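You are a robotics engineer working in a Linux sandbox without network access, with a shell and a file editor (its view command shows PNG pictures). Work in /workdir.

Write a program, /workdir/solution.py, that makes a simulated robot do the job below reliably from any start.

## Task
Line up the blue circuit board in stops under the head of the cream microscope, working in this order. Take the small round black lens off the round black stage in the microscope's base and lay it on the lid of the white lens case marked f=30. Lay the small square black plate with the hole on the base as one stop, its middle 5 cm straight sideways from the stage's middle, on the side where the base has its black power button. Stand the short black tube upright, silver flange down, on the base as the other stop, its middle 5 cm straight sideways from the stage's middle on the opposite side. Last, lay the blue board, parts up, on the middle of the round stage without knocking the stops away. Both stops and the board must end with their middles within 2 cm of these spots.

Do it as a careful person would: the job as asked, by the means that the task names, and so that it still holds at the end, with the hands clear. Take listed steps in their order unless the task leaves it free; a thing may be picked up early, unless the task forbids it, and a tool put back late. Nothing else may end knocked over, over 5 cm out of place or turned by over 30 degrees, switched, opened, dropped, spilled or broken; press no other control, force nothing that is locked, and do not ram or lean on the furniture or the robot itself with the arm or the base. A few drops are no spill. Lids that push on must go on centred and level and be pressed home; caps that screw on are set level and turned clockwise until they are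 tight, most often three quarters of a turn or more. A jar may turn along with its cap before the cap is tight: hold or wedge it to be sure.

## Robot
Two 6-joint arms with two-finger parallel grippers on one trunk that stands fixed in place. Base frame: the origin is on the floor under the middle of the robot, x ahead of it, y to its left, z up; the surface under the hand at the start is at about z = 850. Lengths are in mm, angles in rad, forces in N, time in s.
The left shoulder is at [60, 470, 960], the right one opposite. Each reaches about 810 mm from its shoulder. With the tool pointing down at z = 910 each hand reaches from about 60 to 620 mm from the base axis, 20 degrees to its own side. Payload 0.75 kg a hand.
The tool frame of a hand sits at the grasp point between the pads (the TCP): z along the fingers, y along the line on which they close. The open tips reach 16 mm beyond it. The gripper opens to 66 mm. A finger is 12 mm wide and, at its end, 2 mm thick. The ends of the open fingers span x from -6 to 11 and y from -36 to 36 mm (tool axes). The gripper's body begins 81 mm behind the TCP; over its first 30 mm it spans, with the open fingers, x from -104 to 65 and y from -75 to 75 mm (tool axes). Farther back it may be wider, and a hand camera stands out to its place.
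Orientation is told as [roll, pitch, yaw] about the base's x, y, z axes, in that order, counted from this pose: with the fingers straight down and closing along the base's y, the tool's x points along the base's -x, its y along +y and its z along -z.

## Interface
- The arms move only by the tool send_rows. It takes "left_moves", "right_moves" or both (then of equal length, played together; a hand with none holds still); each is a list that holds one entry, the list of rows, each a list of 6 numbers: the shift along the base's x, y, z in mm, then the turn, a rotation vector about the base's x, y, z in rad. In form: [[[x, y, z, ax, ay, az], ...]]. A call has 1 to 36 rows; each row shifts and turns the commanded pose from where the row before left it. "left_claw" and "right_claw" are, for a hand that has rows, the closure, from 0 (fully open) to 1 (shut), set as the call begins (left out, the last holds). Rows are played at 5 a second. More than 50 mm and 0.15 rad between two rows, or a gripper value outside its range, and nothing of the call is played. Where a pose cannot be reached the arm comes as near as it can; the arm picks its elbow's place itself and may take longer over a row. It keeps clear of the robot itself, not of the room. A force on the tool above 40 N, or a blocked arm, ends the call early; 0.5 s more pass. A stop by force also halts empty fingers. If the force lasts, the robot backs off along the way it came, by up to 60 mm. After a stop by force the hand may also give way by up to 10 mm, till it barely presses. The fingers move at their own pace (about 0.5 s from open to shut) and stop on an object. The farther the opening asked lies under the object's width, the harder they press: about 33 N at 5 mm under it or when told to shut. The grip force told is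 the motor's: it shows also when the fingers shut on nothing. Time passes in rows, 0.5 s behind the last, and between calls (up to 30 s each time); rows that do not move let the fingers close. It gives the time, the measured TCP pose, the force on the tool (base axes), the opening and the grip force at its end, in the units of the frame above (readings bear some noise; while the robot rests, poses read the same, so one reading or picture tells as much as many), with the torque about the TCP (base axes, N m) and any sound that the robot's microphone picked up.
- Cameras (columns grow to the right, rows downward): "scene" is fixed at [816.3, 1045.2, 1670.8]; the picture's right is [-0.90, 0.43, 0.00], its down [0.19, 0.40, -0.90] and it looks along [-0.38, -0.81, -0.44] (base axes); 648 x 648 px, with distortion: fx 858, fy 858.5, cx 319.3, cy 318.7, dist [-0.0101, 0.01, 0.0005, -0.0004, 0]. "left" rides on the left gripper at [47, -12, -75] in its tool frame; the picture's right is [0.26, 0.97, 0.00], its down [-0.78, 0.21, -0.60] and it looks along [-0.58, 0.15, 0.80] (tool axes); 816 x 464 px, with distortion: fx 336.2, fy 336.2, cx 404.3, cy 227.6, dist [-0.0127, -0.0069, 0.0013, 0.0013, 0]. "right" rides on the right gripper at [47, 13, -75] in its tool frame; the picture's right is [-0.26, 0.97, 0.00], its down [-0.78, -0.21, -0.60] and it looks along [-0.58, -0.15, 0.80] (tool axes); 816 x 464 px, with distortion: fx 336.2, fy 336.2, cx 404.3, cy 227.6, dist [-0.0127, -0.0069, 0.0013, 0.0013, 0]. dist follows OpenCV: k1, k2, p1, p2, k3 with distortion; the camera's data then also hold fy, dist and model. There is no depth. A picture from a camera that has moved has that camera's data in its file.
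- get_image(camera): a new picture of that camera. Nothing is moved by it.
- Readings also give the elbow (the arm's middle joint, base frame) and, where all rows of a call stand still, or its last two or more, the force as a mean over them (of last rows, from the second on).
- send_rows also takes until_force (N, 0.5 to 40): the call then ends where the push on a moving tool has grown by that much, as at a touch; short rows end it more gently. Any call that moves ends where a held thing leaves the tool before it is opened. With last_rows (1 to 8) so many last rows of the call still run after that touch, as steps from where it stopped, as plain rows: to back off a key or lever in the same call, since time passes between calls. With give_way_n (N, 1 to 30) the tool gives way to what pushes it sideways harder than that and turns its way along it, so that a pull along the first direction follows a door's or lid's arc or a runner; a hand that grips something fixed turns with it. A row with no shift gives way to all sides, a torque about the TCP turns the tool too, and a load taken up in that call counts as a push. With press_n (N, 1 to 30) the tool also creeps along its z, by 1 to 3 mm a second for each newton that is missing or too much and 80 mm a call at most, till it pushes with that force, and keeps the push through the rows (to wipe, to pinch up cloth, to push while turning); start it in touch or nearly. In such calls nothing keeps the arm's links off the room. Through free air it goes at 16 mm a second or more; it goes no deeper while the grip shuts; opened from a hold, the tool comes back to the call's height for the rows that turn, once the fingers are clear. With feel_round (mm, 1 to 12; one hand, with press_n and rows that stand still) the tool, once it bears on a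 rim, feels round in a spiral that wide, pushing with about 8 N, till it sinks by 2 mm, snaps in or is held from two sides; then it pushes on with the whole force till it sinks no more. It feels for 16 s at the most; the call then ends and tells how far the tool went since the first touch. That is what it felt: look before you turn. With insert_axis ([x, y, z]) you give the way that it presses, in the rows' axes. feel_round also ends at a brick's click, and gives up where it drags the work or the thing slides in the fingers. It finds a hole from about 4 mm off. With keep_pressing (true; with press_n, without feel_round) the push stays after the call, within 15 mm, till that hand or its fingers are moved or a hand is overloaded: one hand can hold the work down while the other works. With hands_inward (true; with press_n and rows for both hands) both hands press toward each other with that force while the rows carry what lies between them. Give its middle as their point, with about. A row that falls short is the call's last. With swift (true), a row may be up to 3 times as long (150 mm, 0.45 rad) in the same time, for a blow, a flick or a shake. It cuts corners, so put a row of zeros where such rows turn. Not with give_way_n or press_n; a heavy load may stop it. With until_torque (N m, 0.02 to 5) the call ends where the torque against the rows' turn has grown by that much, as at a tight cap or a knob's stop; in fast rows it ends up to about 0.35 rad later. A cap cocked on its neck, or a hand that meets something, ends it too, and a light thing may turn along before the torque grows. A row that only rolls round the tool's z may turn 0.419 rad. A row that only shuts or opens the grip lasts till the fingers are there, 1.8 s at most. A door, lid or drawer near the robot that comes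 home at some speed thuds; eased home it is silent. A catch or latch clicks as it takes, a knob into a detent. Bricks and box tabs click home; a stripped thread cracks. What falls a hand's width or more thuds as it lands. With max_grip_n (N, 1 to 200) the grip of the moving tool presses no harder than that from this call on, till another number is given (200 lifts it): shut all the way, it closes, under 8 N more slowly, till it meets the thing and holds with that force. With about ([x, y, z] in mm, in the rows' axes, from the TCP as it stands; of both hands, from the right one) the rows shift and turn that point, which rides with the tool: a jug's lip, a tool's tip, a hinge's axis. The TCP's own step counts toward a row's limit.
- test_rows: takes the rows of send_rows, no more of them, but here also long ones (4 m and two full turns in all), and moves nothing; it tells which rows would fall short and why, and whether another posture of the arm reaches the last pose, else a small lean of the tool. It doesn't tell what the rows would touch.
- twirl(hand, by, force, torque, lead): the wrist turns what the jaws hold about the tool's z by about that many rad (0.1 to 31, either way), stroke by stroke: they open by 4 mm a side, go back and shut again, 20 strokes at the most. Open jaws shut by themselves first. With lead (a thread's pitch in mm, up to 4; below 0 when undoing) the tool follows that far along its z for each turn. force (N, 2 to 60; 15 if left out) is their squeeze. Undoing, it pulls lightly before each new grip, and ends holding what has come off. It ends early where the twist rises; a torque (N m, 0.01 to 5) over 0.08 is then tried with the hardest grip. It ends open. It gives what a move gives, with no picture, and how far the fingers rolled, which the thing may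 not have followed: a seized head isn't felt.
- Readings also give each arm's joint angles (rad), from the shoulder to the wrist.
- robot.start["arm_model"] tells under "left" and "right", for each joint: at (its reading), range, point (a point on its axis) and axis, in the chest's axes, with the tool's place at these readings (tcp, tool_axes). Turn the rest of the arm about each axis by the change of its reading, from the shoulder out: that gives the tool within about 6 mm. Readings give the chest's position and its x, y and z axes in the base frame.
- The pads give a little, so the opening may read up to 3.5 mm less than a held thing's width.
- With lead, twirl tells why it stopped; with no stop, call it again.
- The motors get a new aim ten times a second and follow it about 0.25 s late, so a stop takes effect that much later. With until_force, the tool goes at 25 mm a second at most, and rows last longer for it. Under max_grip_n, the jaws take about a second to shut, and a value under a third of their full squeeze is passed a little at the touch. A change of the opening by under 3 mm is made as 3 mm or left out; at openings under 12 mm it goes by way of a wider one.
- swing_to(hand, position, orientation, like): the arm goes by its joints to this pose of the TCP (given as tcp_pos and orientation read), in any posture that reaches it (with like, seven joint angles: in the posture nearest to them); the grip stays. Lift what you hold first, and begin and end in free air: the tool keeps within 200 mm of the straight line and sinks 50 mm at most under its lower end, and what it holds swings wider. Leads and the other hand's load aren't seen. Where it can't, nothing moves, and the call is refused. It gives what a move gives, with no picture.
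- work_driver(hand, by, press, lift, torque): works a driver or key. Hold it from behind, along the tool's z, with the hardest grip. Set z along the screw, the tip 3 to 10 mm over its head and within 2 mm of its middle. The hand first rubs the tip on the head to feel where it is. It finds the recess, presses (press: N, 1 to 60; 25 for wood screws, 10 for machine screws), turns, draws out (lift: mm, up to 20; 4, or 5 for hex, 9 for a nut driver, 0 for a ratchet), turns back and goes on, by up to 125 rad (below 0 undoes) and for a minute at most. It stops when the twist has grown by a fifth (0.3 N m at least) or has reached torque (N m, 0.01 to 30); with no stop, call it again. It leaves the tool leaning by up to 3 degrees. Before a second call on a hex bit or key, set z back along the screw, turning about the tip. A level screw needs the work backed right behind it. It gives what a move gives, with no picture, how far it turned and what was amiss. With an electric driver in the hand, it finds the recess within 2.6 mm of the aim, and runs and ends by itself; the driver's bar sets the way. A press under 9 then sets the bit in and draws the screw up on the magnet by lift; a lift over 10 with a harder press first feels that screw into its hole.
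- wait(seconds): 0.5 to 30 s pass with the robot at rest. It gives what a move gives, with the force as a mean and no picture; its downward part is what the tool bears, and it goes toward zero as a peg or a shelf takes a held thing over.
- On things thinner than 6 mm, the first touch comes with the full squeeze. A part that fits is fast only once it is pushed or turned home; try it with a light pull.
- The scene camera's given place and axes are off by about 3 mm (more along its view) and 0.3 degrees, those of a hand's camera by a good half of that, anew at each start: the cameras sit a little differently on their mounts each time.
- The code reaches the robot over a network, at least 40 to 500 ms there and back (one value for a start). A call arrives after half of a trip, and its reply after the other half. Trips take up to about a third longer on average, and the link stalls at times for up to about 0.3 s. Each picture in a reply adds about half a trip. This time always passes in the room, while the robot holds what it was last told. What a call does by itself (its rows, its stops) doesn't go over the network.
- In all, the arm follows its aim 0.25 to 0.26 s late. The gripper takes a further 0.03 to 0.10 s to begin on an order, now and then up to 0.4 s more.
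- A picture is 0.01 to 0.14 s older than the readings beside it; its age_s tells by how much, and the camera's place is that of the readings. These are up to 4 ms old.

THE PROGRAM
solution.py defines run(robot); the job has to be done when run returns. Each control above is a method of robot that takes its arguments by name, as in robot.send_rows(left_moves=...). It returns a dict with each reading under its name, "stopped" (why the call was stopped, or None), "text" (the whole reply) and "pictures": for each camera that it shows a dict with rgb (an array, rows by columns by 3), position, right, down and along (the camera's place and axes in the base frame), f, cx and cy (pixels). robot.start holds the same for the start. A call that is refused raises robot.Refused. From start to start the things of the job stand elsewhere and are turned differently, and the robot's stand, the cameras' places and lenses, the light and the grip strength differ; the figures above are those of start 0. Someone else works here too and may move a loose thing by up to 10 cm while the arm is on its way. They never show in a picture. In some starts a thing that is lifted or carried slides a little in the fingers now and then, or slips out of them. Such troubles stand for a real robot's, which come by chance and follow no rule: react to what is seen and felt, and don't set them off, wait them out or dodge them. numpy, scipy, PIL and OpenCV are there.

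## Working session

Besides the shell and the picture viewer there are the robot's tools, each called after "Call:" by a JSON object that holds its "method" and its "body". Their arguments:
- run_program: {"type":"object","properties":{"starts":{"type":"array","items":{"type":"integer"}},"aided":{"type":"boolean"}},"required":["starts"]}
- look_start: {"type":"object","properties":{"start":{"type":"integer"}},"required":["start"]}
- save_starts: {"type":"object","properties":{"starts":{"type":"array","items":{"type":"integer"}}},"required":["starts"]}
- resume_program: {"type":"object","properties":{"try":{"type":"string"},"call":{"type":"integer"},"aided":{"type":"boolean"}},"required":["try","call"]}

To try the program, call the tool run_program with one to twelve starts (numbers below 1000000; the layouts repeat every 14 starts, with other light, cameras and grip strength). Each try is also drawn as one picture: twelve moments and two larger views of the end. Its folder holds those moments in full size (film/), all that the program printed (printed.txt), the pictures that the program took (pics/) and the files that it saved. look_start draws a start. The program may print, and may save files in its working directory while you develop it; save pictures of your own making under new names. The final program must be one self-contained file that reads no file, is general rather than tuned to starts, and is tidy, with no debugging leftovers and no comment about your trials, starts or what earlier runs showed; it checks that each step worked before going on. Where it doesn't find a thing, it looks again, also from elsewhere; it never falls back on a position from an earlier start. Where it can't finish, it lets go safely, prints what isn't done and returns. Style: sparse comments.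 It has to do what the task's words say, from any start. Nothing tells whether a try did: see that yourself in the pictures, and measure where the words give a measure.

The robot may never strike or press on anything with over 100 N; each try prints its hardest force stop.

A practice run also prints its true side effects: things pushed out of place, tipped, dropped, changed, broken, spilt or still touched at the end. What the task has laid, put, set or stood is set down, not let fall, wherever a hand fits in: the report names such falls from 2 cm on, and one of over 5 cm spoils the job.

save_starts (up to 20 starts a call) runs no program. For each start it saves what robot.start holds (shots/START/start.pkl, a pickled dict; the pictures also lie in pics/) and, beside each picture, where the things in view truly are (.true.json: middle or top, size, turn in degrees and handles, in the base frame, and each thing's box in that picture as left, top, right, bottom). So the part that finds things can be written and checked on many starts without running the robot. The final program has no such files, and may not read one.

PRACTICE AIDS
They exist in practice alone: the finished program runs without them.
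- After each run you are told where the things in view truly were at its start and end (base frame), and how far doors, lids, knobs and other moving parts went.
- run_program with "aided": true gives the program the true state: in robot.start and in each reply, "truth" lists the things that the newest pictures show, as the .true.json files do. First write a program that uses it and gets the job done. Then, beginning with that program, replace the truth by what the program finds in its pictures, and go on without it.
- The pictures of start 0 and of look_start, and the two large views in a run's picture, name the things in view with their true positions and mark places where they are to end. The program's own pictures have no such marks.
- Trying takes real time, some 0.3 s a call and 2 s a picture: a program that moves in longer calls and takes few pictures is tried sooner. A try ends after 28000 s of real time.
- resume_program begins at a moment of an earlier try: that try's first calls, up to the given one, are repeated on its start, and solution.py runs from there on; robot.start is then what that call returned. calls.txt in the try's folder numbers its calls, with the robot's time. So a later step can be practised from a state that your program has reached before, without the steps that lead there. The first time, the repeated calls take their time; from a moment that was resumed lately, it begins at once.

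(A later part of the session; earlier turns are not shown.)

```bash
cd /workdir && cat src/j_job.py
```

```text
# ---------------------------------------------------------------- the job

STEPS = (LENS, PLATE, TUBE, BOARD)
STOP_OFFSET = 52.0
BUTTONS = lattice([-104], (70, -70), [-34])
SURE, LIKELY, GONE = 0.72, 0.52, 0.4


class Job:
    def __init__(self, robot):
        self.robot, self.rng = robot, np.random.default_rng(0)
        self.arms, self.arm = [Arm(robot, side) for side in SIDE], None
        self.things, self.unsure, self.lost = {}, {CASE, *STEPS}, {CASE, *STEPS}
        self.handled = set()
        self.tried = {kind: np.zeros((len(TILTS), len(TURNS))) for kind in STEPS}
        self.button_clue = 0.0
        self.in_work = None

    # ---- what is where

    def others(self, *left_out):
        return [thing for kind, thing in self.things.items() if kind not in left_out]

    def space(self, arm, kind=None):
        """The room for moving about or, given a kind, for handling it."""
        pedestal = post(85, -200, 75, *arm.shoulder[:2])
        other = next(a for a in self.arms if a is not arm)
        p, R, wrist, elbow = forward(other.shoulder, PARKED if other is self.arm else other.joints)
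        limb = np.vstack([p + hand_balls(other.side, OPEN)[:, :3] @ R.T, wrist, elbow, other.shoulder])
        fixed = UPPER_WORKS + GEAR + [pedestal, Solid(limb.min(0) - 20, limb.max(0) + 20)]
        if kind is None:
            return Space(arm, fixed + [BASE, Solid((-2000, -2000, -500), (2000, 2000, TABLE + 30))] + self.others())
        case = [self.things[CASE]] if kind == LENS and CASE in self.things else []
        return Space(arm, fixed + self.others(kind, *[thing.kind for thing in case]), FLOOR + case)

    def mask(self, view, kind, level):
        """The pixels in which a thing of this kind may show, if it stands at this level."""
        solids = UPPER_WORKS + ([BASE] + GEAR[1:4] if level < -1 else [])
        known = self.others(kind, *self.lost, *([CASE] if level > TABLE + 1 else []))
        return view.clear_of([solid.points for solid in solids] + [thing.points() for thing in known])

    def levels(self, kind):
        """Where a thing may stand, as the middle and the reach of each place."""
        places = [(np.array([-100, 0, TABLE]), 500.0)]
        if kind is not CASE:
            places.append((np.zeros(3), 140.0))
        if kind is LENS and CASE not in self.lost:
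            places.append((self.goal(LENS).place, 35.0))
        return places

    def rests(self, kind):
        """The ways in which a thing may be lying."""
        return [rest for rest in STEPS + (CASE,) if rest == kind] + FALLEN.get(kind, []) * (kind in self.handled)

    def in_view(self, view, thing, least):
        """The mask for a thing, if it is near and that share of its outline would show."""
        mask = self.mask(view, thing.kind, thing.place[2])
        shown = view.shows(outline(view, thing)[1], mask).mean()
        return mask if shown > least and norm(thing.place - view.place) < 390 else None

    def check_known(self, view):
        for kind, thing in self.things.items():
            mask = self.in_view(view, thing, 0.45)
            if mask is None or kind in self.lost:
                continue
            sure, seen = recognise(view, mask, thing)
            if kind in self.unsure and sure < 0.9:
                rivals = [fit(view, mask, rest, thing.place) for rest in self.rests(kind) if rest is not thing.kind]
                sure, seen = best_of([(sure, seen)] + [rival for rival in rivals if rival[0] > sure + 0.05])
            still = norm(seen.place - thing.place) < 6 and abs(wrap(seen.yaw - thing.yaw)) < 0.2
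            if sure > (LIKELY if still else SURE):
                if kind in self.unsure or not still or sure > SURE and norm(thing.place - view.place) < 260:
                    self.note(seen)
            elif kind in self.unsure or sure < GONE and self.in_view(view, thing, 0.85) is not None:
                self.lose(kind)

    def find_lost(self, view):
        for kinds in ((CASE, BOARD), (LENS, PLATE, TUBE)):
            found = []
            for kind in (kind for kind in kinds if kind in self.lost):
                for middle, reach in self.levels(kind):
                    mask = self.mask(view, kind, middle[2])
                    found += [option for rest in self.rests(kind) for option in locate(view, mask, rest, middle, reach)]
            for sure, thing in sorted(found, key=lambda option: -option[0]):
                supported = thing.place[2] < -1 or BASE.gap(thing.place) < 1
                if sure > SURE and thing.kind in self.lost and supported:
                    mask = self.in_view(view, thing, 0.7)
                    if mask is not None and likeness(view, view.unlike[thing.kind.colour], mask, thing) > SURE:
                        self.note(thing)

    def note(self, thing):
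        self.things[thing.kind] = thing
        self.unsure.discard(thing.kind)
        self.lost.discard(thing.kind)

    def lose(self, kind):
        self.unsure.add(kind)
        self.lost.add(kind)

    def check_button(self, view):
        """Adds up how much darker the base's front is on its left than on its right, where a button may be."""
        uv = view.project(BUTTONS[:, None] + lattice([0], (-3, 0, 3), (-3, 0, 3)))
        if in_sight(view, view.place[None], view.axes[None], BUTTONS).all():
            left, right = np.median(sample(view.shade, uv), 1)
            self.button_clue += right - left

    def look(self, doubted=()):
        """Takes a picture and brings all that is known up to date; the doubted kinds have to show anew."""
        self.unsure.update(doubted)
        if not self.arm.looks_down:
            return None
        view = self.arm.look([solid.points for solid in UPPER_WORKS] + [thing.points() for thing in self.others(LENS)])
        if self.arm.calibration.located:
            self.check_known(view)
            self.find_lost(view)
            self.check_button(view)
        return view

    def look_at(self, points, weights=None, arms=None):
        weights = np.ones(len(points)) if weights is None else weights
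        options = []
        for arm in arms or ([self.arm] if len(self.arm.load) else self.arms):
            worth, q = self.space(arm).vantage(points, weights, self.margin(arm), self.rng)
            options.append((worth - 0.15 * (arm is not self.arm), arm, q))
        _, arm, q = best_of(options)
        if q is None:
            raise Trouble("found no place to look from")
        if arms is None:
            self.use(arm)
        self.travel(arm, q)
        return self.look()

    def search(self, *kinds):
        """Looks for those of these kinds that are in doubt: where they should be, then farther and farther away."""
        points = lattice(np.arange(-290, 100, 30), np.arange(-420, 421, 30), [TABLE])
        points[BASE.gap(points) < 0, 2] = 0
        points = points[gap_to(GEAR + UPPER_WORKS, points) > 0]
        anywhere = np.exp(-np.square(points[:, 1] / 330) - np.square(np.maximum(points[:, 0] + 60, 0) / 90))
        unseen = np.ones(len(points))
        for n in range(16):
            missing = self.unsure.intersection(kinds)
            if not missing:
                break
            if n == 5:
                self.lost |= missing
            weights = np.zeros(len(points))
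            for kind in missing:
                far = norm((points - self.things[kind].place)[:, :2]) if kind in self.things else np.inf
                around = (0.02 * anywhere + np.exp(-np.square(far / 90))) * unseen
                chance = around if kind in self.lost else 0.5 ** (far / 8)
                weights += chance / chance.sum()
            view = self.look_at(points, weights)
            unseen *= np.where(in_sight(view, view.place[None], view.axes[None], points)[0], 0.15, 1)

    # ---- getting about

    @staticmethod
    def margin(arm):
        return 25 if arm.anchored else 55

    def travel(self, arm, q):
        arm.follow(self.space(arm).transit(q, self.margin(arm), self.rng), CARRY if len(arm.load) else TRAVEL)

    def use(self, arm):
        """Parks the other arm, and has this one find the stage if it has not yet."""
        if self.arm not in (None, arm):
            self.travel(self.arm, PARKED)
        self.arm = arm
        points = np.vstack([post(STAGE_RADIUS, 0, 0).points, lattice((-220, -170), (-80, 0, 80), [TABLE])])
        for _ in range(6):
            if arm.anchored:
                return
            self.look_at(points, arms=[arm])
        raise Trouble(f"the {arm.side} hand's camera did not find the stage")

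    def find_stage(self):
        """The stage's place in the base frame, from the fixed camera or else by panning the hands."""
        region = np.arange(380, 860, 3.0), np.arange(-850, 850, 3.0)
        spots = spot_stage(View(self.robot.start["pictures"]["scene"]), *region)
        for pan in (0.0, 0.6, -0.6):
            if best_of(spots)[0] > 0.62:
                break
            for arm in self.arms:
                arm.follow(PARKED[None] + [pan, 0, 0, 0, 0, 0], CARRY)
                spots += spot_stage(arm.view(), *region)
            spots += spot_stage(View(self.robot.get_image(camera="scene")["pictures"]["scene"]), *region)
        score, stage = best_of(spots)
        if score < 0.5:
            raise Trouble("found no microscope")
        return stage

    def set_out(self):
        stage = self.find_stage()
        for arm in self.arms:
            arm.calibration = Calibration(arm.side, stage)
        self.arms.sort(key=lambda arm: norm(arm.shoulder))
        for arm in self.arms[::-1]:
            self.travel(arm, PARKED)

    def withdraw(self):
        """Frees the hand from the work; what it still holds is set down first."""
        arm, kind = self.arm, self.in_work
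        if kind is None:
            return
        if len(arm.load):
            self.lower(kind)
        self.unsure.add(kind)
        arm.grip(kind.opening)
        self.in_work = None
        arm.follow(self.space(arm, kind).way_up(), APPROACH)

    # ---- moving a thing

    @property
    def button_side(self):
        return -1.0 if self.button_clue < -0.5 else 1.0

    def goal(self, kind):
        if kind is LENS:
            return Thing(LENS, self.things[CASE].place + CASE.points[:, 2].max() * UP)
        if kind is BOARD:
            return Thing(BOARD, np.zeros(3), np.pi)
        side = self.button_side if kind is PLATE else -self.button_side
        return Thing(kind, np.array([0, side * STOP_OFFSET, 0]), side * np.pi / 2)

    def in_place(self, kind):
        """Whether it was last seen at its goal; a stop also has to leave room for the board."""
        if kind not in self.things or self.lost & {kind, CASE if kind is LENS else kind}:
            return False
        thing = self.things[kind]
        leaves_room = kind in (LENS, BOARD) or abs(thing.place[1]) > STOP_OFFSET - 6
        return norm(thing.place - self.goal(kind).place) < 12 and leaves_room and not thing.kind.fallen

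    def free_spots(self, kind, near):
        spots = lattice((-160, -200, -240), np.arange(-240, 241, 60), [TABLE])
        spots = spots[gap_to(self.others(kind) + [BASE], spots + 5 * UP) > 55]
        return spots[np.argsort(norm(spots - near))][:10]

    def plan(self, kind):
        """The best way to take the thing to its goal, or first to right it. A grip that was tried counts less."""
        thing, goals = self.things[kind], [self.goal(kind)]
        if thing.kind.fallen:
            goals = [Thing(RIGHTED[kind], spot) for spot in self.free_spots(kind, thing.place)[:3]]
        costs = grip_costs(thing.kind) + 2.0 * (TILTS[:, None] < 0.5) + self.tried[kind]
        spaces = [self.space(arm, kind) for arm in self.arms]
        options = [direct_plan(space, thing, goal, costs, heading_costs(goal.kind))
                   for space in spaces for goal in goals]
        worth, plan = max(options, key=lambda pair: pair[0] + 3 * (pair[1] is not None and pair[1].arm is self.arm))
        if plan is None or plan.merit < 2:
            spots = self.free_spots(kind, (thing.place + goals[0].place) / 2)
            other_worth, other = relay_plan(spaces, thing, goals[0], costs, spots)
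            if other is not None and other_worth > worth + 4:
                plan = other
        if plan is None:
            self.unsure.add(kind)
            raise Trouble(f"found no way to move the {kind.name}")
        self.tried[kind] += 2 * np.outer(np.abs(TILTS - plan.tilt) < 0.1, np.abs(wrap(TURNS - plan.grip_turn)) < 0.3)
        return plan

    def confirm(self, plan):
        """Looks at the thing again; tells whether the plan still holds for what the picture shows."""
        kind = plan.thing.kind
        self.look({kind})
        seen = self.things[kind]
        turn = wrap(seen.yaw - plan.thing.yaw, kind.period or 1e-6)
        changed = norm(seen.place - plan.thing.place) > 10 or abs(turn) > 0.2 or seen.kind.fallen != kind.fallen
        if kind in self.lost or changed:
            return False
        plan.thing = replace(seen, yaw=plan.thing.yaw + turn)
        return rate(self.space(plan.arm, kind), plan) > 0

    def pick(self, plan):
        arm, kind = plan.arm, plan.thing.kind
        pose = plan.pose(plan.thing)
        way = route(arm, self.space(arm, kind).way_in(pose, kind)[1], above(pose))
        self.in_work = kind
        arm.grip(kind.opening)
        arm.follow(way, APPROACH)
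        arm.settle(way[-1], 2.5)
        if not self.confirm(plan):
            raise Trouble(f"the {kind.name} is not where it was")
        pose = plan.pose(plan.thing)
        self.handled.add(kind)
        arm.follow(route(arm, above(pose), shifted(pose, 3)), CREEP)
        arm.follow(route(arm, shifted(pose, 3), pose), CREEP)
        arm.settle(joints_at(arm, pose), 1.3)
        arm.grip(0, kind.squeeze)
        if arm.width > kind.grip_width + 2:
            arm.follow(route(arm, pose, shifted(pose, 2)), CREEP, touching=True)
            arm.grip(0, kind.squeeze)
        if abs(arm.width - kind.grip_width + 0.5) > 4.5:
            raise Trouble(f"the fingers did not close on the {kind.name}")
        arm.load = plan.load
        del self.things[kind]

    def holds(self):
        """Whether the thing is still in the grip; if not, it is sought below the hand."""
        arm, kind = self.arm, self.in_work
        if len(arm.load) and arm.width < kind.grip_width - 6:
            arm.load, self.things[kind] = NOTHING, self.below_hand(kind)
            self.lose(kind)
        return len(arm.load) > 0

    def below_hand(self, kind):
        p = forward(self.arm.shoulder, self.arm.joints)[0] * [1, 1, 0]
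        return Thing(kind, p + TABLE * UP * (BASE.gap(p) > 0))

    def lower(self, kind):
        arm = self.arm
        p, R, _, _ = forward(arm.shoulder, arm.joints)
        self.things[kind] = self.below_hand(kind)
        drop = (p + arm.load @ R.T)[:, 2].min() + kind.slide - self.things[kind].place[2]
        arm.load = NOTHING
        arm.come_down(inverse(arm.shoulder, np.linspace(p, p - drop * UP, 12), R))

    def carry(self, plan, from_rest):
        """Takes the held thing to the pose from which it goes down to its goal."""
        arm, kind, load = plan.arm, plan.thing.kind, plan.load
        space, start, end = self.space(arm, kind), plan.raised(plan.thing), plan.raised(plan.goal)
        gate = space.way_out(end, plan.goal.place[2], kind.grip_width, load)[1]
        if not from_rest:
            if forward(arm.shoulder, arm.joints)[0][2] < self.below_hand(kind).place[2] + 30:
                arm.follow(space.way_up(), APPROACH)
            self.travel(arm, joints_at(arm, gate))
            return gate
        first = space.way_out(start, plan.thing.place[2], kind.grip_width, load)[1]
        poses = space.way_across(first, gate, kind.grip_width, load)[1]
        poses = [above(start)] * plan.thing.on_table + poses + [above(end)] * plan.goal.on_table
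        arm.follow(route(arm, plan.pose(plan.thing), above(start), poses[0]), APPROACH)
        arm.follow(space.low_way(poses, kind.grip_width, load), CARRY)
        return poses[-1]

    def put_down(self, plan, gate):
        arm, kind, pose = plan.arm, plan.thing.kind, plan.pose(plan.goal)
        over = above(plan.raised(plan.goal))
        way = route(arm, gate, over)
        arm.follow(way, APPROACH)
        arm.settle(way[-1], 1.5)
        self.look()
        if not self.holds():
            raise Trouble(f"the {kind.name} has left the grip")
        pose = shifted(pose, arm.come_down(route(arm, over, shifted(plan.raised(plan.goal), 4), pose)))
        arm.load = NOTHING
        self.things[kind] = replace(plan.goal, kind=self.rests(kind)[0]) if plan.goal.kind.swing else plan.goal
        arm.grip(kind.grip_width + 7)
        arm.follow(route(arm, pose, shifted(pose, 4)), CREEP)
        arm.grip(kind.opening)
        arm.follow(route(arm, shifted(pose, 4), above(pose), self.space(arm, kind).way_in(pose, kind)[1]), APPROACH)
        self.in_work = None
        arm.grip(OPEN)
        self.look({kind})

    def deliver(self, plan):
        """Brings the held thing to its goal or, if that fails, to a free spot."""
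        kind, space = plan.thing.kind, self.space(plan.arm, plan.thing.kind)
        for attempt in range(6):
            try:
                gate = self.carry(plan, attempt == 0)
                onto_case = kind is LENS and not plan.goal.on_table
                self.look({CASE} if onto_case else ())
                if onto_case and (CASE in self.unsure or norm(self.goal(LENS).place - plan.goal.place) > 10):
                    self.search(CASE)
                    space = self.space(plan.arm, kind)
                    plan = (placing_plan(space, plan, self.goal(LENS), heading_costs(LENS))
                            or self.parking_plan(space, plan))
                    continue
                if onto_case:
                    plan.goal = replace(plan.goal, place=self.goal(LENS).place)
                return self.put_down(plan, gate)
            except Trouble as trouble:
                if not len(plan.arm.load):
                    raise
                plan.arm.grip(0, kind.squeeze)
                if not self.holds():
                    raise
                print(f"Trying again: {trouble}")
                if attempt >= 3:
                    plan = self.parking_plan(space, plan)

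    def parking_plan(self, space, plan):
        kind = plan.thing.kind
        for spot in self.free_spots(kind, self.below_hand(kind).place):
            if other := placing_plan(space, plan, Thing(kind, spot), np.zeros(len(TURNS))):
                return other
        raise Trouble(f"found no place to set the {kind.name} down")

    def move(self, kind):
        plan = self.plan(kind)
        self.use(plan.arm)
        hover = self.space(plan.arm, kind).way_in(plan.pose(plan.thing), kind)[1]
        self.travel(plan.arm, joints_at(plan.arm, hover))
        if self.confirm(plan):
            self.pick(plan)
            self.deliver(plan)

    # ---- the steps in their order

    def undone(self):
        return [kind for kind in STEPS if not self.in_place(kind)]

    def work(self):
        """Does the first step that is not done, again and again, and ends when a last look finds all in place."""
        inspected = False
        for _ in range(24):
            try:
                if self.arm is None:
                    self.set_out()
                self.withdraw()
                if self.arm.width < OPEN - 1:
                    self.arm.grip(OPEN)
                self.use(self.arm)
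                self.search(CASE, *STEPS)
                if self.undone():
                    inspected, kind = False, self.undone()[0]
                    if self.unsure & {kind, CASE if kind is LENS else kind}:
                        print(f"Did not find all that is needed to move the {kind.name}.")
                        return
                    self.move(kind)
                elif inspected:
                    return
                else:
                    inspected, self.unsure = True, {CASE, *STEPS}
            except (Trouble, ValueError, cv2.error, self.robot.Refused) as trouble:
                print(f"Trying again: {trouble}")

    def leave(self):
        if self.arm is not None:
            self.withdraw()
            if self.arm.width < OPEN - 1:
                self.arm.grip(OPEN)
            self.travel(self.arm, PARKED)


def run(robot):
    job = Job(robot)
    for part in (job.work, job.leave):
        try:
            part()
        except (Trouble, ValueError, cv2.error, robot.Refused) as trouble:
            print(f"Stopped: {trouble}")
    for kind in STEPS:
        if kind in job.undone():
            print(f"Not done: the {kind.name} is not in its place.")
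        elif kind in job.unsure:
            print(f"Not checked: the {kind.name} was set in its place but did not show there.")
    if not job.undone():
        print("The lens is on its case and the board lies between the stops.")
```

```bash
cd /workdir && cat src/i_plan.py
```

```text
# ---------------------------------------------------------------- planning

PAD = np.array([4.0, 0.0, 10.0])
TILTS = np.radians([0, 15, 30, 35, 40, 43, 46, 49, 52])
TURNS = np.radians(np.arange(0, 360, 5))
HOVERS = [(20, 55), (0, 50), (45, 45), (70, 35), (60, 20), (95, 15)]
RISE = 11.0
CARRY_HEIGHT = 22.0
CLEARANCE = 17.0


def holding_pose(thing, azimuth, tilt):
    """The hand's pose (x, y, z, azimuth, tilt) with the thing between the pads."""
    azimuth, tilt = np.broadcast_arrays(azimuth, tilt + thing.kind.swing)
    R = attitude(azimuth, tilt)
    p = thing.world(thing.kind.grip_at) - R @ PAD
    p[..., 2] = thing.place[2] + thing.kind.tip_gap - (R[..., 2, :] @ FINGERTIP.T).min(-1)
    return np.concatenate([p, azimuth[..., None], tilt[..., None]], -1)


def shifted(pose, up, behind=0.0, way=None):
    """The pose moved up, and back against its azimuth or against the given way."""
    pose = np.array(pose)
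    pose[..., :3] += up * UP - behind * heading(pose[..., 3] if way is None else way)
    return pose


def above(pose):
    """Just clear of the pose; on the base also drawn back from under the microscope's head."""
    if pose[0] > 20 and pose[2] > 0:
        return shifted(pose, 4, 22)
    return shifted(pose, RISE, 7.0 * (pose[2] > 0), 0.0)


def joints_at(arm, pose):
    return inverse(arm.shoulder, pose[..., :3], attitude(pose[..., 3], pose[..., 4]))


def line_through(arm, *poses):
    """Poses along straight lines through the given ones; the azimuth turns along with the arm."""
    def bearing(pose):
        return np.arctan2(pose[..., 1] - arm.shoulder[1], pose[..., 0] - arm.shoulder[0])

    poses = np.array(poses)
    poses[:, 3] = wrap(poses[:, 3] - bearing(poses))
    line = np.vstack([np.linspace(a, b, int(max(norm(b[:3] - a[:3]) / 8, np.abs(b - a)[3:].max() / 0.05)) + 2)
                      for a, b in zip(poses, poses[1:])])
    line[:, 3] += bearing(line)
    return line


def route(arm, *poses):
    return joints_at(arm, line_through(arm, *poses))


class Space:
    """What an arm has to keep clear of. The fingers and their load may come down on the supports."""

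    def __init__(self, arm, obstacles, supports=()):
        self.arm, self.obstacles, self.supports = arm, list(obstacles), list(supports)

    def gaps(self, q, width, load=NOTHING):
        p, R, wrist, elbow = forward(self.arm.shoulder, q)
        balls = np.vstack([np.c_[load, np.zeros(len(load))], hand_balls(self.arm.side, width)])
        forearm = wrist[:, None] + np.linspace(0.15, 1, 7)[:, None] * (elbow - wrist)[:, None]
        points = np.concatenate([p[:, None] + balls[:, :3] @ back(R), forearm], 1)
        radii = np.r_[balls[:, 3], np.full(7, 42.0)]
        gaps = gap_to(self.obstacles, points)
        if self.supports:
            points[:, :len(load) + FINGER_BALLS, 2] += 14
            gaps = np.minimum(gaps, gap_to(self.supports, points))
        return (gaps - radii).min(1)

    def merits(self, q, width, load=NOTHING):
        """For each posture: from 0, barely possible, to 12, roomy; below 0 if impossible."""
        flat = q.reshape(-1, 6)
        stretch = np.interp(flat[:, 2] - ELBOW_BEND, [0.35, 0.55, 0.95], [0, 4, 12])
        merit = np.fmin((self.arm.room(flat) - 0.05) * 70, stretch)
        fine = merit > 0
        if fine.any():
            merit[fine] = np.minimum(merit[fine], self.gaps(flat[fine], width, load) - 2)
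        return merit.reshape(q.shape[:-1])

    def merit(self, path, width, load=NOTHING):
        return self.merits(path, width, load).min() if np.abs(np.diff(path, axis=0)).max() < 0.4 else -1.0

    def station(self, thing):
        """Merit of each tilt and azimuth (from the thing's heading) for a grip on it, signed as the wrist is rolled."""
        pose = holding_pose(thing, thing.yaw + TURNS, TILTS[:, None])
        q = joints_at(self.arm, pose)
        merit = self.merits(q, thing.kind.opening)
        fine = merit > 0
        hovers = [self.merits(joints_at(self.arm, shifted(pose[fine], up, behind)), OPEN) for behind, up in HOVERS]
        merit[fine] = np.minimum(merit[fine], np.max(hovers, 0))
        return np.where(merit > 0, merit * np.sign(q[..., 5]), 0)

    def way_in(self, pose, kind):
        """The merit of the best way for the empty hand to the pose, and the pose that it hovers at before."""
        options = []
        for n, (behind, up) in enumerate(HOVERS):
            hover = shifted(pose, up, behind)
            path = route(self.arm, hover, above(pose), pose)
            merit = min(self.merit(path, kind.opening), self.merits(path[:1], OPEN)[0])
            rank = merit - 0.3 * n + 0.1 * min(self.gaps(path[:1], OPEN)[0], 25) if merit > 0 else -9
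            options.append((merit, hover, rank))
        return max(options, key=lambda option: option[2])[:2]

    def gates(self, pose, level):
        """Poses at carrying height from which a thing may go down to the pose, or to which it may come up."""
        up = CARRY_HEIGHT - level
        if level < -1:
            ways = [(0, None), (50, None), (50, 0.0)]
            return [shifted(pose, up, *way) for way in [(80, None), (70, 0.0)] * int(level > TABLE + 1) + ways]
        ways = (0.0, pose[3], wrap(pose[3]) / 2, 0.6, -0.6)
        return [shifted(pose, up, 70 + max(pose[0], 0), way) for way in ways]

    def way_out(self, pose, level, width, load):
        """The merit of the best way for a held thing between the pose and carrying height, and its gate."""
        options = [(self.merit(route(self.arm, pose, above(pose), gate), width, load), gate)
                   for gate in self.gates(pose, level)]
        best = max(merit for merit, _ in options)
        return next(option for option in options if option[0] >= min(best, max(best - 1, 0.1)))

    def way_across(self, a, b, width, load):
        """The merit of the best way for a held thing between two gates, and the poses that it goes through."""
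        middle = (a + b) / 2
        middle[3] = a[3] + wrap(b[3] - a[3]) / 2
        best = -np.inf, None
        for via in ([], [shifted(middle, 0, 70, 0.0)], [shifted(middle, 40, 40, 0.0)]):
            best = best_of([best, (self.merit(route(self.arm, a, *via, b), width, load) - len(via), [a, *via, b])])
            if best[0] > 10:
                break
        return best

    def low_way(self, poses, width, load):
        """The way through the poses, let down between its ends so that a thing that slips does not fall far."""
        line, drops = line_through(self.arm, *poses), np.arange(0, 70, 4.0)
        q = joints_at(self.arm, line - drops[:, None, None] * np.eye(5)[2]).reshape(-1, 6)
        gaps = Space(self.arm, self.obstacles + self.supports).gaps(np.nan_to_num(q), width, load)
        fine = ((gaps > CLEARANCE) & (self.arm.room(q) > 0.12)).reshape(len(drops), -1)
        fine[:, [0, -1]] = False
        heights = line[:, 2] - drops[np.cumprod(fine[1:], 0).sum(0)]
        run = np.r_[0, np.cumsum(norm(np.diff(line[:, :2], axis=0)))]
        line[:, 2] = np.minimum(line[:, 2], np.max(heights - 3 * np.abs(run - run[:, None]), 1))
        return route(self.arm, *line)

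    def way_up(self):
        """The best path that draws the hand up and back from where it is."""
        p, R, _, _ = forward(self.arm.shoulder, self.arm.joints)
        pose = np.r_[p, np.arctan2(R[0, 1], -R[1, 1]), 0]
        lines = [np.vstack([np.linspace(pose, above(pose), 3), np.linspace(above(pose), shifted(pose, up, behind), 10)])
                 for behind, up in HOVERS]
        paths = [inverse(self.arm.shoulder, line[:, :3], R) for line in lines]
        return max(paths, key=lambda path: self.merits(path, self.arm.width, self.arm.load)[4:].min())

    def is_free(self, path, margin, ends):
        """Whether the hand keeps the margin along the path, or near its ends about what it has there."""
        if self.arm.room(path).min() < min(0.04, self.arm.room(np.array([q for q, _ in ends])).min() - 0.01):
            return False
        p = forward(self.arm.shoulder, path)[0]
        needed = [gap - 4 + 0.2 * norm(p - forward(self.arm.shoulder, q)[0]) for q, gap in ends]
        return np.all(self.gaps(path, *self.arm.hand) >= np.minimum(np.min(needed, 0), margin))

    def transit(self, goal, margin, rng):
        """A path that is straight in the joints, or goes by way of some postures in the open."""
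        start = self.arm.joints
        ends = list(zip([start, goal], self.gaps(np.array([start, goal]), *self.arm.hand)))
        nodes = [start, goal]
        for q in (start, goal):
            p, R, _, _ = forward(self.arm.shoulder, q)
            nodes += list(inverse(self.arm.shoulder, p + [(0, 0, 70), (-70, 0, 30), (-90, 0, 90)], R))
            nodes.append(np.r_[q[0], PARKED[1:3], q[3:]])
            nodes.append(np.r_[q[0], PARKED[1:5], q[5]])
        share = rng.uniform(0, 1, (24, 1))
        detours = rng.normal([0, -0.35, 0, 0, 0, 0], [0.3, 0.3, 0.3, 0.4, 0.4, 0.2], (24, 6))
        nodes = np.vstack([nodes, start * share + goal * (1 - share) + detours])
        nodes = nodes[(self.arm.room(nodes) > 0.1) | (np.arange(len(nodes)) < 2)]
        lengths, checked = norm((nodes[:, None] - nodes) * [2, 2, 1.5, 0.7, 0.7, 0.5]) + 0.2, set()
        while True:
            before = dijkstra(lengths, indices=0, return_predecessors=True)[1]
            if before[1] < 0:
                raise Trouble(f"no free way for the {self.arm.side} arm")
            chain = [1]
            while chain[0]:
                chain.insert(0, before[chain[0]])
            for i, j in zip(chain, chain[1:]):
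                if (i, j) not in checked and not self.is_free(joint_line(nodes[i], nodes[j]), margin, ends):
                    lengths[i, j] = lengths[j, i] = 0
                    break
                checked.add((i, j))
            else:
                return np.vstack([joint_line(nodes[i], nodes[j]) for i, j in zip(chain, chain[1:])])

    def vantage(self, points, weights, margin, rng):
        """The worth and the joint angles of a good posture for looking at the weighted points."""
        arm, n = self.arm, 700
        place, axes = arm.calibration.mount
        R = attitude(rng.uniform(-np.pi, np.pi, n), rng.uniform(0.15, 0.9, n))
        rays = (R @ axes @ np.c_[rng.uniform(-0.6, 0.6, n), rng.uniform(-0.55, 0.3, n), np.ones(n)][..., None])[..., 0]
        targets = points[rng.choice(len(points), n, p=weights / weights.sum())]
        cameras = targets + rays / rays[:, 2:] * rng.uniform(170, 300, (n, 1))
        q = inverse(arm.shoulder, cameras - R @ place, R)
        fine = np.nonzero(arm.room(q) > 0.2)[0]
        if len(fine):
            fine = fine[self.gaps(q[fine], *arm.hand) > margin + 5][:120]
        if not len(fine):
            return -np.inf, None
        seen = in_sight(arm.optics, cameras[fine], R[fine] @ axes, points)
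        worth = seen @ weights / weights.sum() - 0.03 * np.abs(q[fine] - arm.joints).max(1)
        return worth.max(), q[fine[worth.argmax()]]


def in_sight(optics, places, axes, points):
    """Which points each camera would show well: near, from above, and clear of the fingers and the microscope."""
    offsets = points - places[:, None]
    clear = cv2.erode(optics.free, np.ones((45, 45), np.uint8), borderValue=0)
    seen = optics.shows(optics.pixels(offsets @ axes), clear)
    seen &= (norm(offsets) < 430) & (norm(offsets[..., :2]) < -1.25 * offsets[..., 2])
    for z, solids in ((-2, [BASE]), (125, UPPER_WORKS[:1]), (165, UPPER_WORKS[1:4]), (220, UPPER_WORKS[1:4])):
        share = (z - points[:, 2]) / -offsets[..., 2]
        seen &= (share < 0) | (share > 1) | (gap_to(solids, points - share[..., None] * offsets) > 12)
    return seen


def grip_costs(kind):
    """How awkward each azimuth is, counted from the thing's heading."""
    if kind.fallen:
        return np.interp(np.degrees(np.abs(wrap(TURNS))), [0, 10, 11], [0, 6, 1e6])
    if kind is PLATE:
        return np.where(np.abs(wrap(TURNS, np.pi / 2)) < 0.01, 0, np.inf)
    if kind is TUBE:
        return np.interp(np.degrees(np.abs(wrap(TURNS))), [30, 50, 51, 139, 140, 160, 175], [0, 5, 1e6, 1e6, 14, 5, 1])
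    return np.zeros(len(TURNS))


def heading_costs(kind):
    """How unfit each heading is for a thing at its goal, counted from the goal's."""
    off = np.degrees(np.abs(wrap(TURNS, kind.period or 1e-6)))
    if kind is PLATE:
        return 0.4 * off
    if kind is TUBE:
        return np.interp(off, [90, 150], [0, 5])
    if kind is BOARD:
        return np.where(off < 16, 0.5 * off, np.inf)
    return np.zeros(len(TURNS))


@dataclass
class Plan:
    arm: Arm
    thing: Thing
    goal: Thing
    tilt: float
    grip_turn: float
    merit: float = -1.0

    def pose(self, thing):
        return holding_pose(thing, thing.yaw + self.grip_turn, self.tilt)

    def raised(self, thing):
        """The pose with room below for the thing to slide down in the fingers."""
        return shifted(self.pose(thing), thing.kind.slide)

    @property
    def load(self):
        pose, points = self.pose(self.thing), self.thing.points()
        points[points[:, 2] < self.thing.place[2] + 1, 2] -= self.thing.kind.slide
        return (points - pose[:3]) @ attitude(*pose[3:])


def worths(pick, place, pick_costs, turn_costs):
    """The worth of each tilt, azimuth of picking and azimuth of placing; the wrist cannot roll over in between."""
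    steps = np.arange(len(TURNS))
    a, b = np.abs(pick[:, :, None]), np.abs(place[:, None])
    worth = np.minimum(a, b) + 0.2 * (a + b) - pick_costs[..., None] - turn_costs[steps - steps[:, None]]
    return np.where(pick[:, :, None] * place[:, None] > 0, worth, -np.inf)


def rate(space, plan):
    """The least merit on the whole way of a plan."""
    kind, load = plan.thing.kind, plan.load
    merits, gates = [], []
    for thing in (plan.thing, plan.goal):
        merit, gate = space.way_out(plan.raised(thing), thing.place[2], kind.grip_width, load)
        merits += [merit, space.way_in(plan.pose(thing), kind)[0]]
        gates.append(gate)
    return min(*merits, space.way_across(*gates, kind.grip_width, load)[0])


def direct_plan(space, thing, goal, pick_costs, turn_costs):
    """The worth and the plan of the best way to take the thing to the goal with one grip."""
    pick, place = space.station(thing), space.station(goal)
    swing = np.abs(wrap(goal.yaw + TURNS - thing.yaw - TURNS[:, None]))
    worth = worths(pick, place, pick_costs, turn_costs) - 0.3 * swing
    best = -100, None
    for _ in range(10):
        t, i, j = np.unravel_index(worth.argmax(), worth.shape)
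        if worth[t, i, j] < best[0] + 0.5:
            break
        plan = Plan(space.arm, thing, replace(goal, yaw=goal.yaw + TURNS[j] - TURNS[i]), TILTS[t], TURNS[i])
        plan.merit = rate(space, plan)
        real = worth[t, i, j] - max(min(abs(pick[t, i]), abs(place[t, j])) - plan.merit, 0)
        if plan.merit > 0 and real > best[0]:
            best = real, plan
        near = [np.abs(wrap(TURNS - TURNS[k])) < 0.1 for k in (i, j)]
        worth[t, near[0][:, None] & near[1]] = -np.inf
    return best


def placing_plan(space, plan, goal, turn_costs):
    """The plan for a thing that is already held, led to another goal; None if the grip does not allow it."""
    kind, load = goal.kind, plan.load
    place = space.station(goal)[np.abs(TILTS - plan.tilt).argmin()]
    turns = TURNS - plan.grip_turn
    costs = np.interp(turns, TURNS, np.minimum(turn_costs, 99), period=2 * np.pi)
    worth = np.where(place != 0, np.abs(place) - costs, -99)
    worth -= np.abs(joints_at(space.arm, holding_pose(goal, goal.yaw + TURNS, plan.tilt))[:, 5] - space.arm.joints[5])
    for j in np.argsort(-np.nan_to_num(worth, nan=-99))[:12]:
        other = replace(plan, goal=replace(goal, yaw=goal.yaw + turns[j]))
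        if worth[j] > -20 and space.way_out(other.raised(other.goal), goal.place[2], kind.grip_width, load)[0] > 0:
            return other
    return None


def relay_plan(spaces, thing, goal, pick_costs, spots):
    """The worth and the plan of the best way to a spot from which the thing can be taken on to its goal."""
    kind, best = thing.kind, (-100, None)
    costs = grip_costs(kind), heading_costs(goal.kind)
    if kind.fallen:
        pick_costs = np.minimum(pick_costs, np.roll(pick_costs, len(TURNS) // 2, -1))
    firsts = [space for space in spaces if space.station(thing).any()]
    seconds = [(space, place) for space in spaces if (place := space.station(goal)).any()]
    for spot in spots if firsts and seconds else ():
        stop, onward = Thing(kind, spot), np.full(len(TURNS), -np.inf)
        for space, place in seconds:
            pick = space.station(stop)
            turned = [np.roll(pick, -k, 1) for k in range(len(TURNS))]
            onward = np.maximum(onward, [worths(p, place, *costs).max() for p in turned])
        onward = np.min([np.roll(onward, k) for k in (-1, 0, 1)], 0)
        for space in firsts:
            best = best_of([best, direct_plan(space, thing, stop, pick_costs, np.maximum(12 - onward, 0))])
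        if best[0] > 8:
            break
    return best
```

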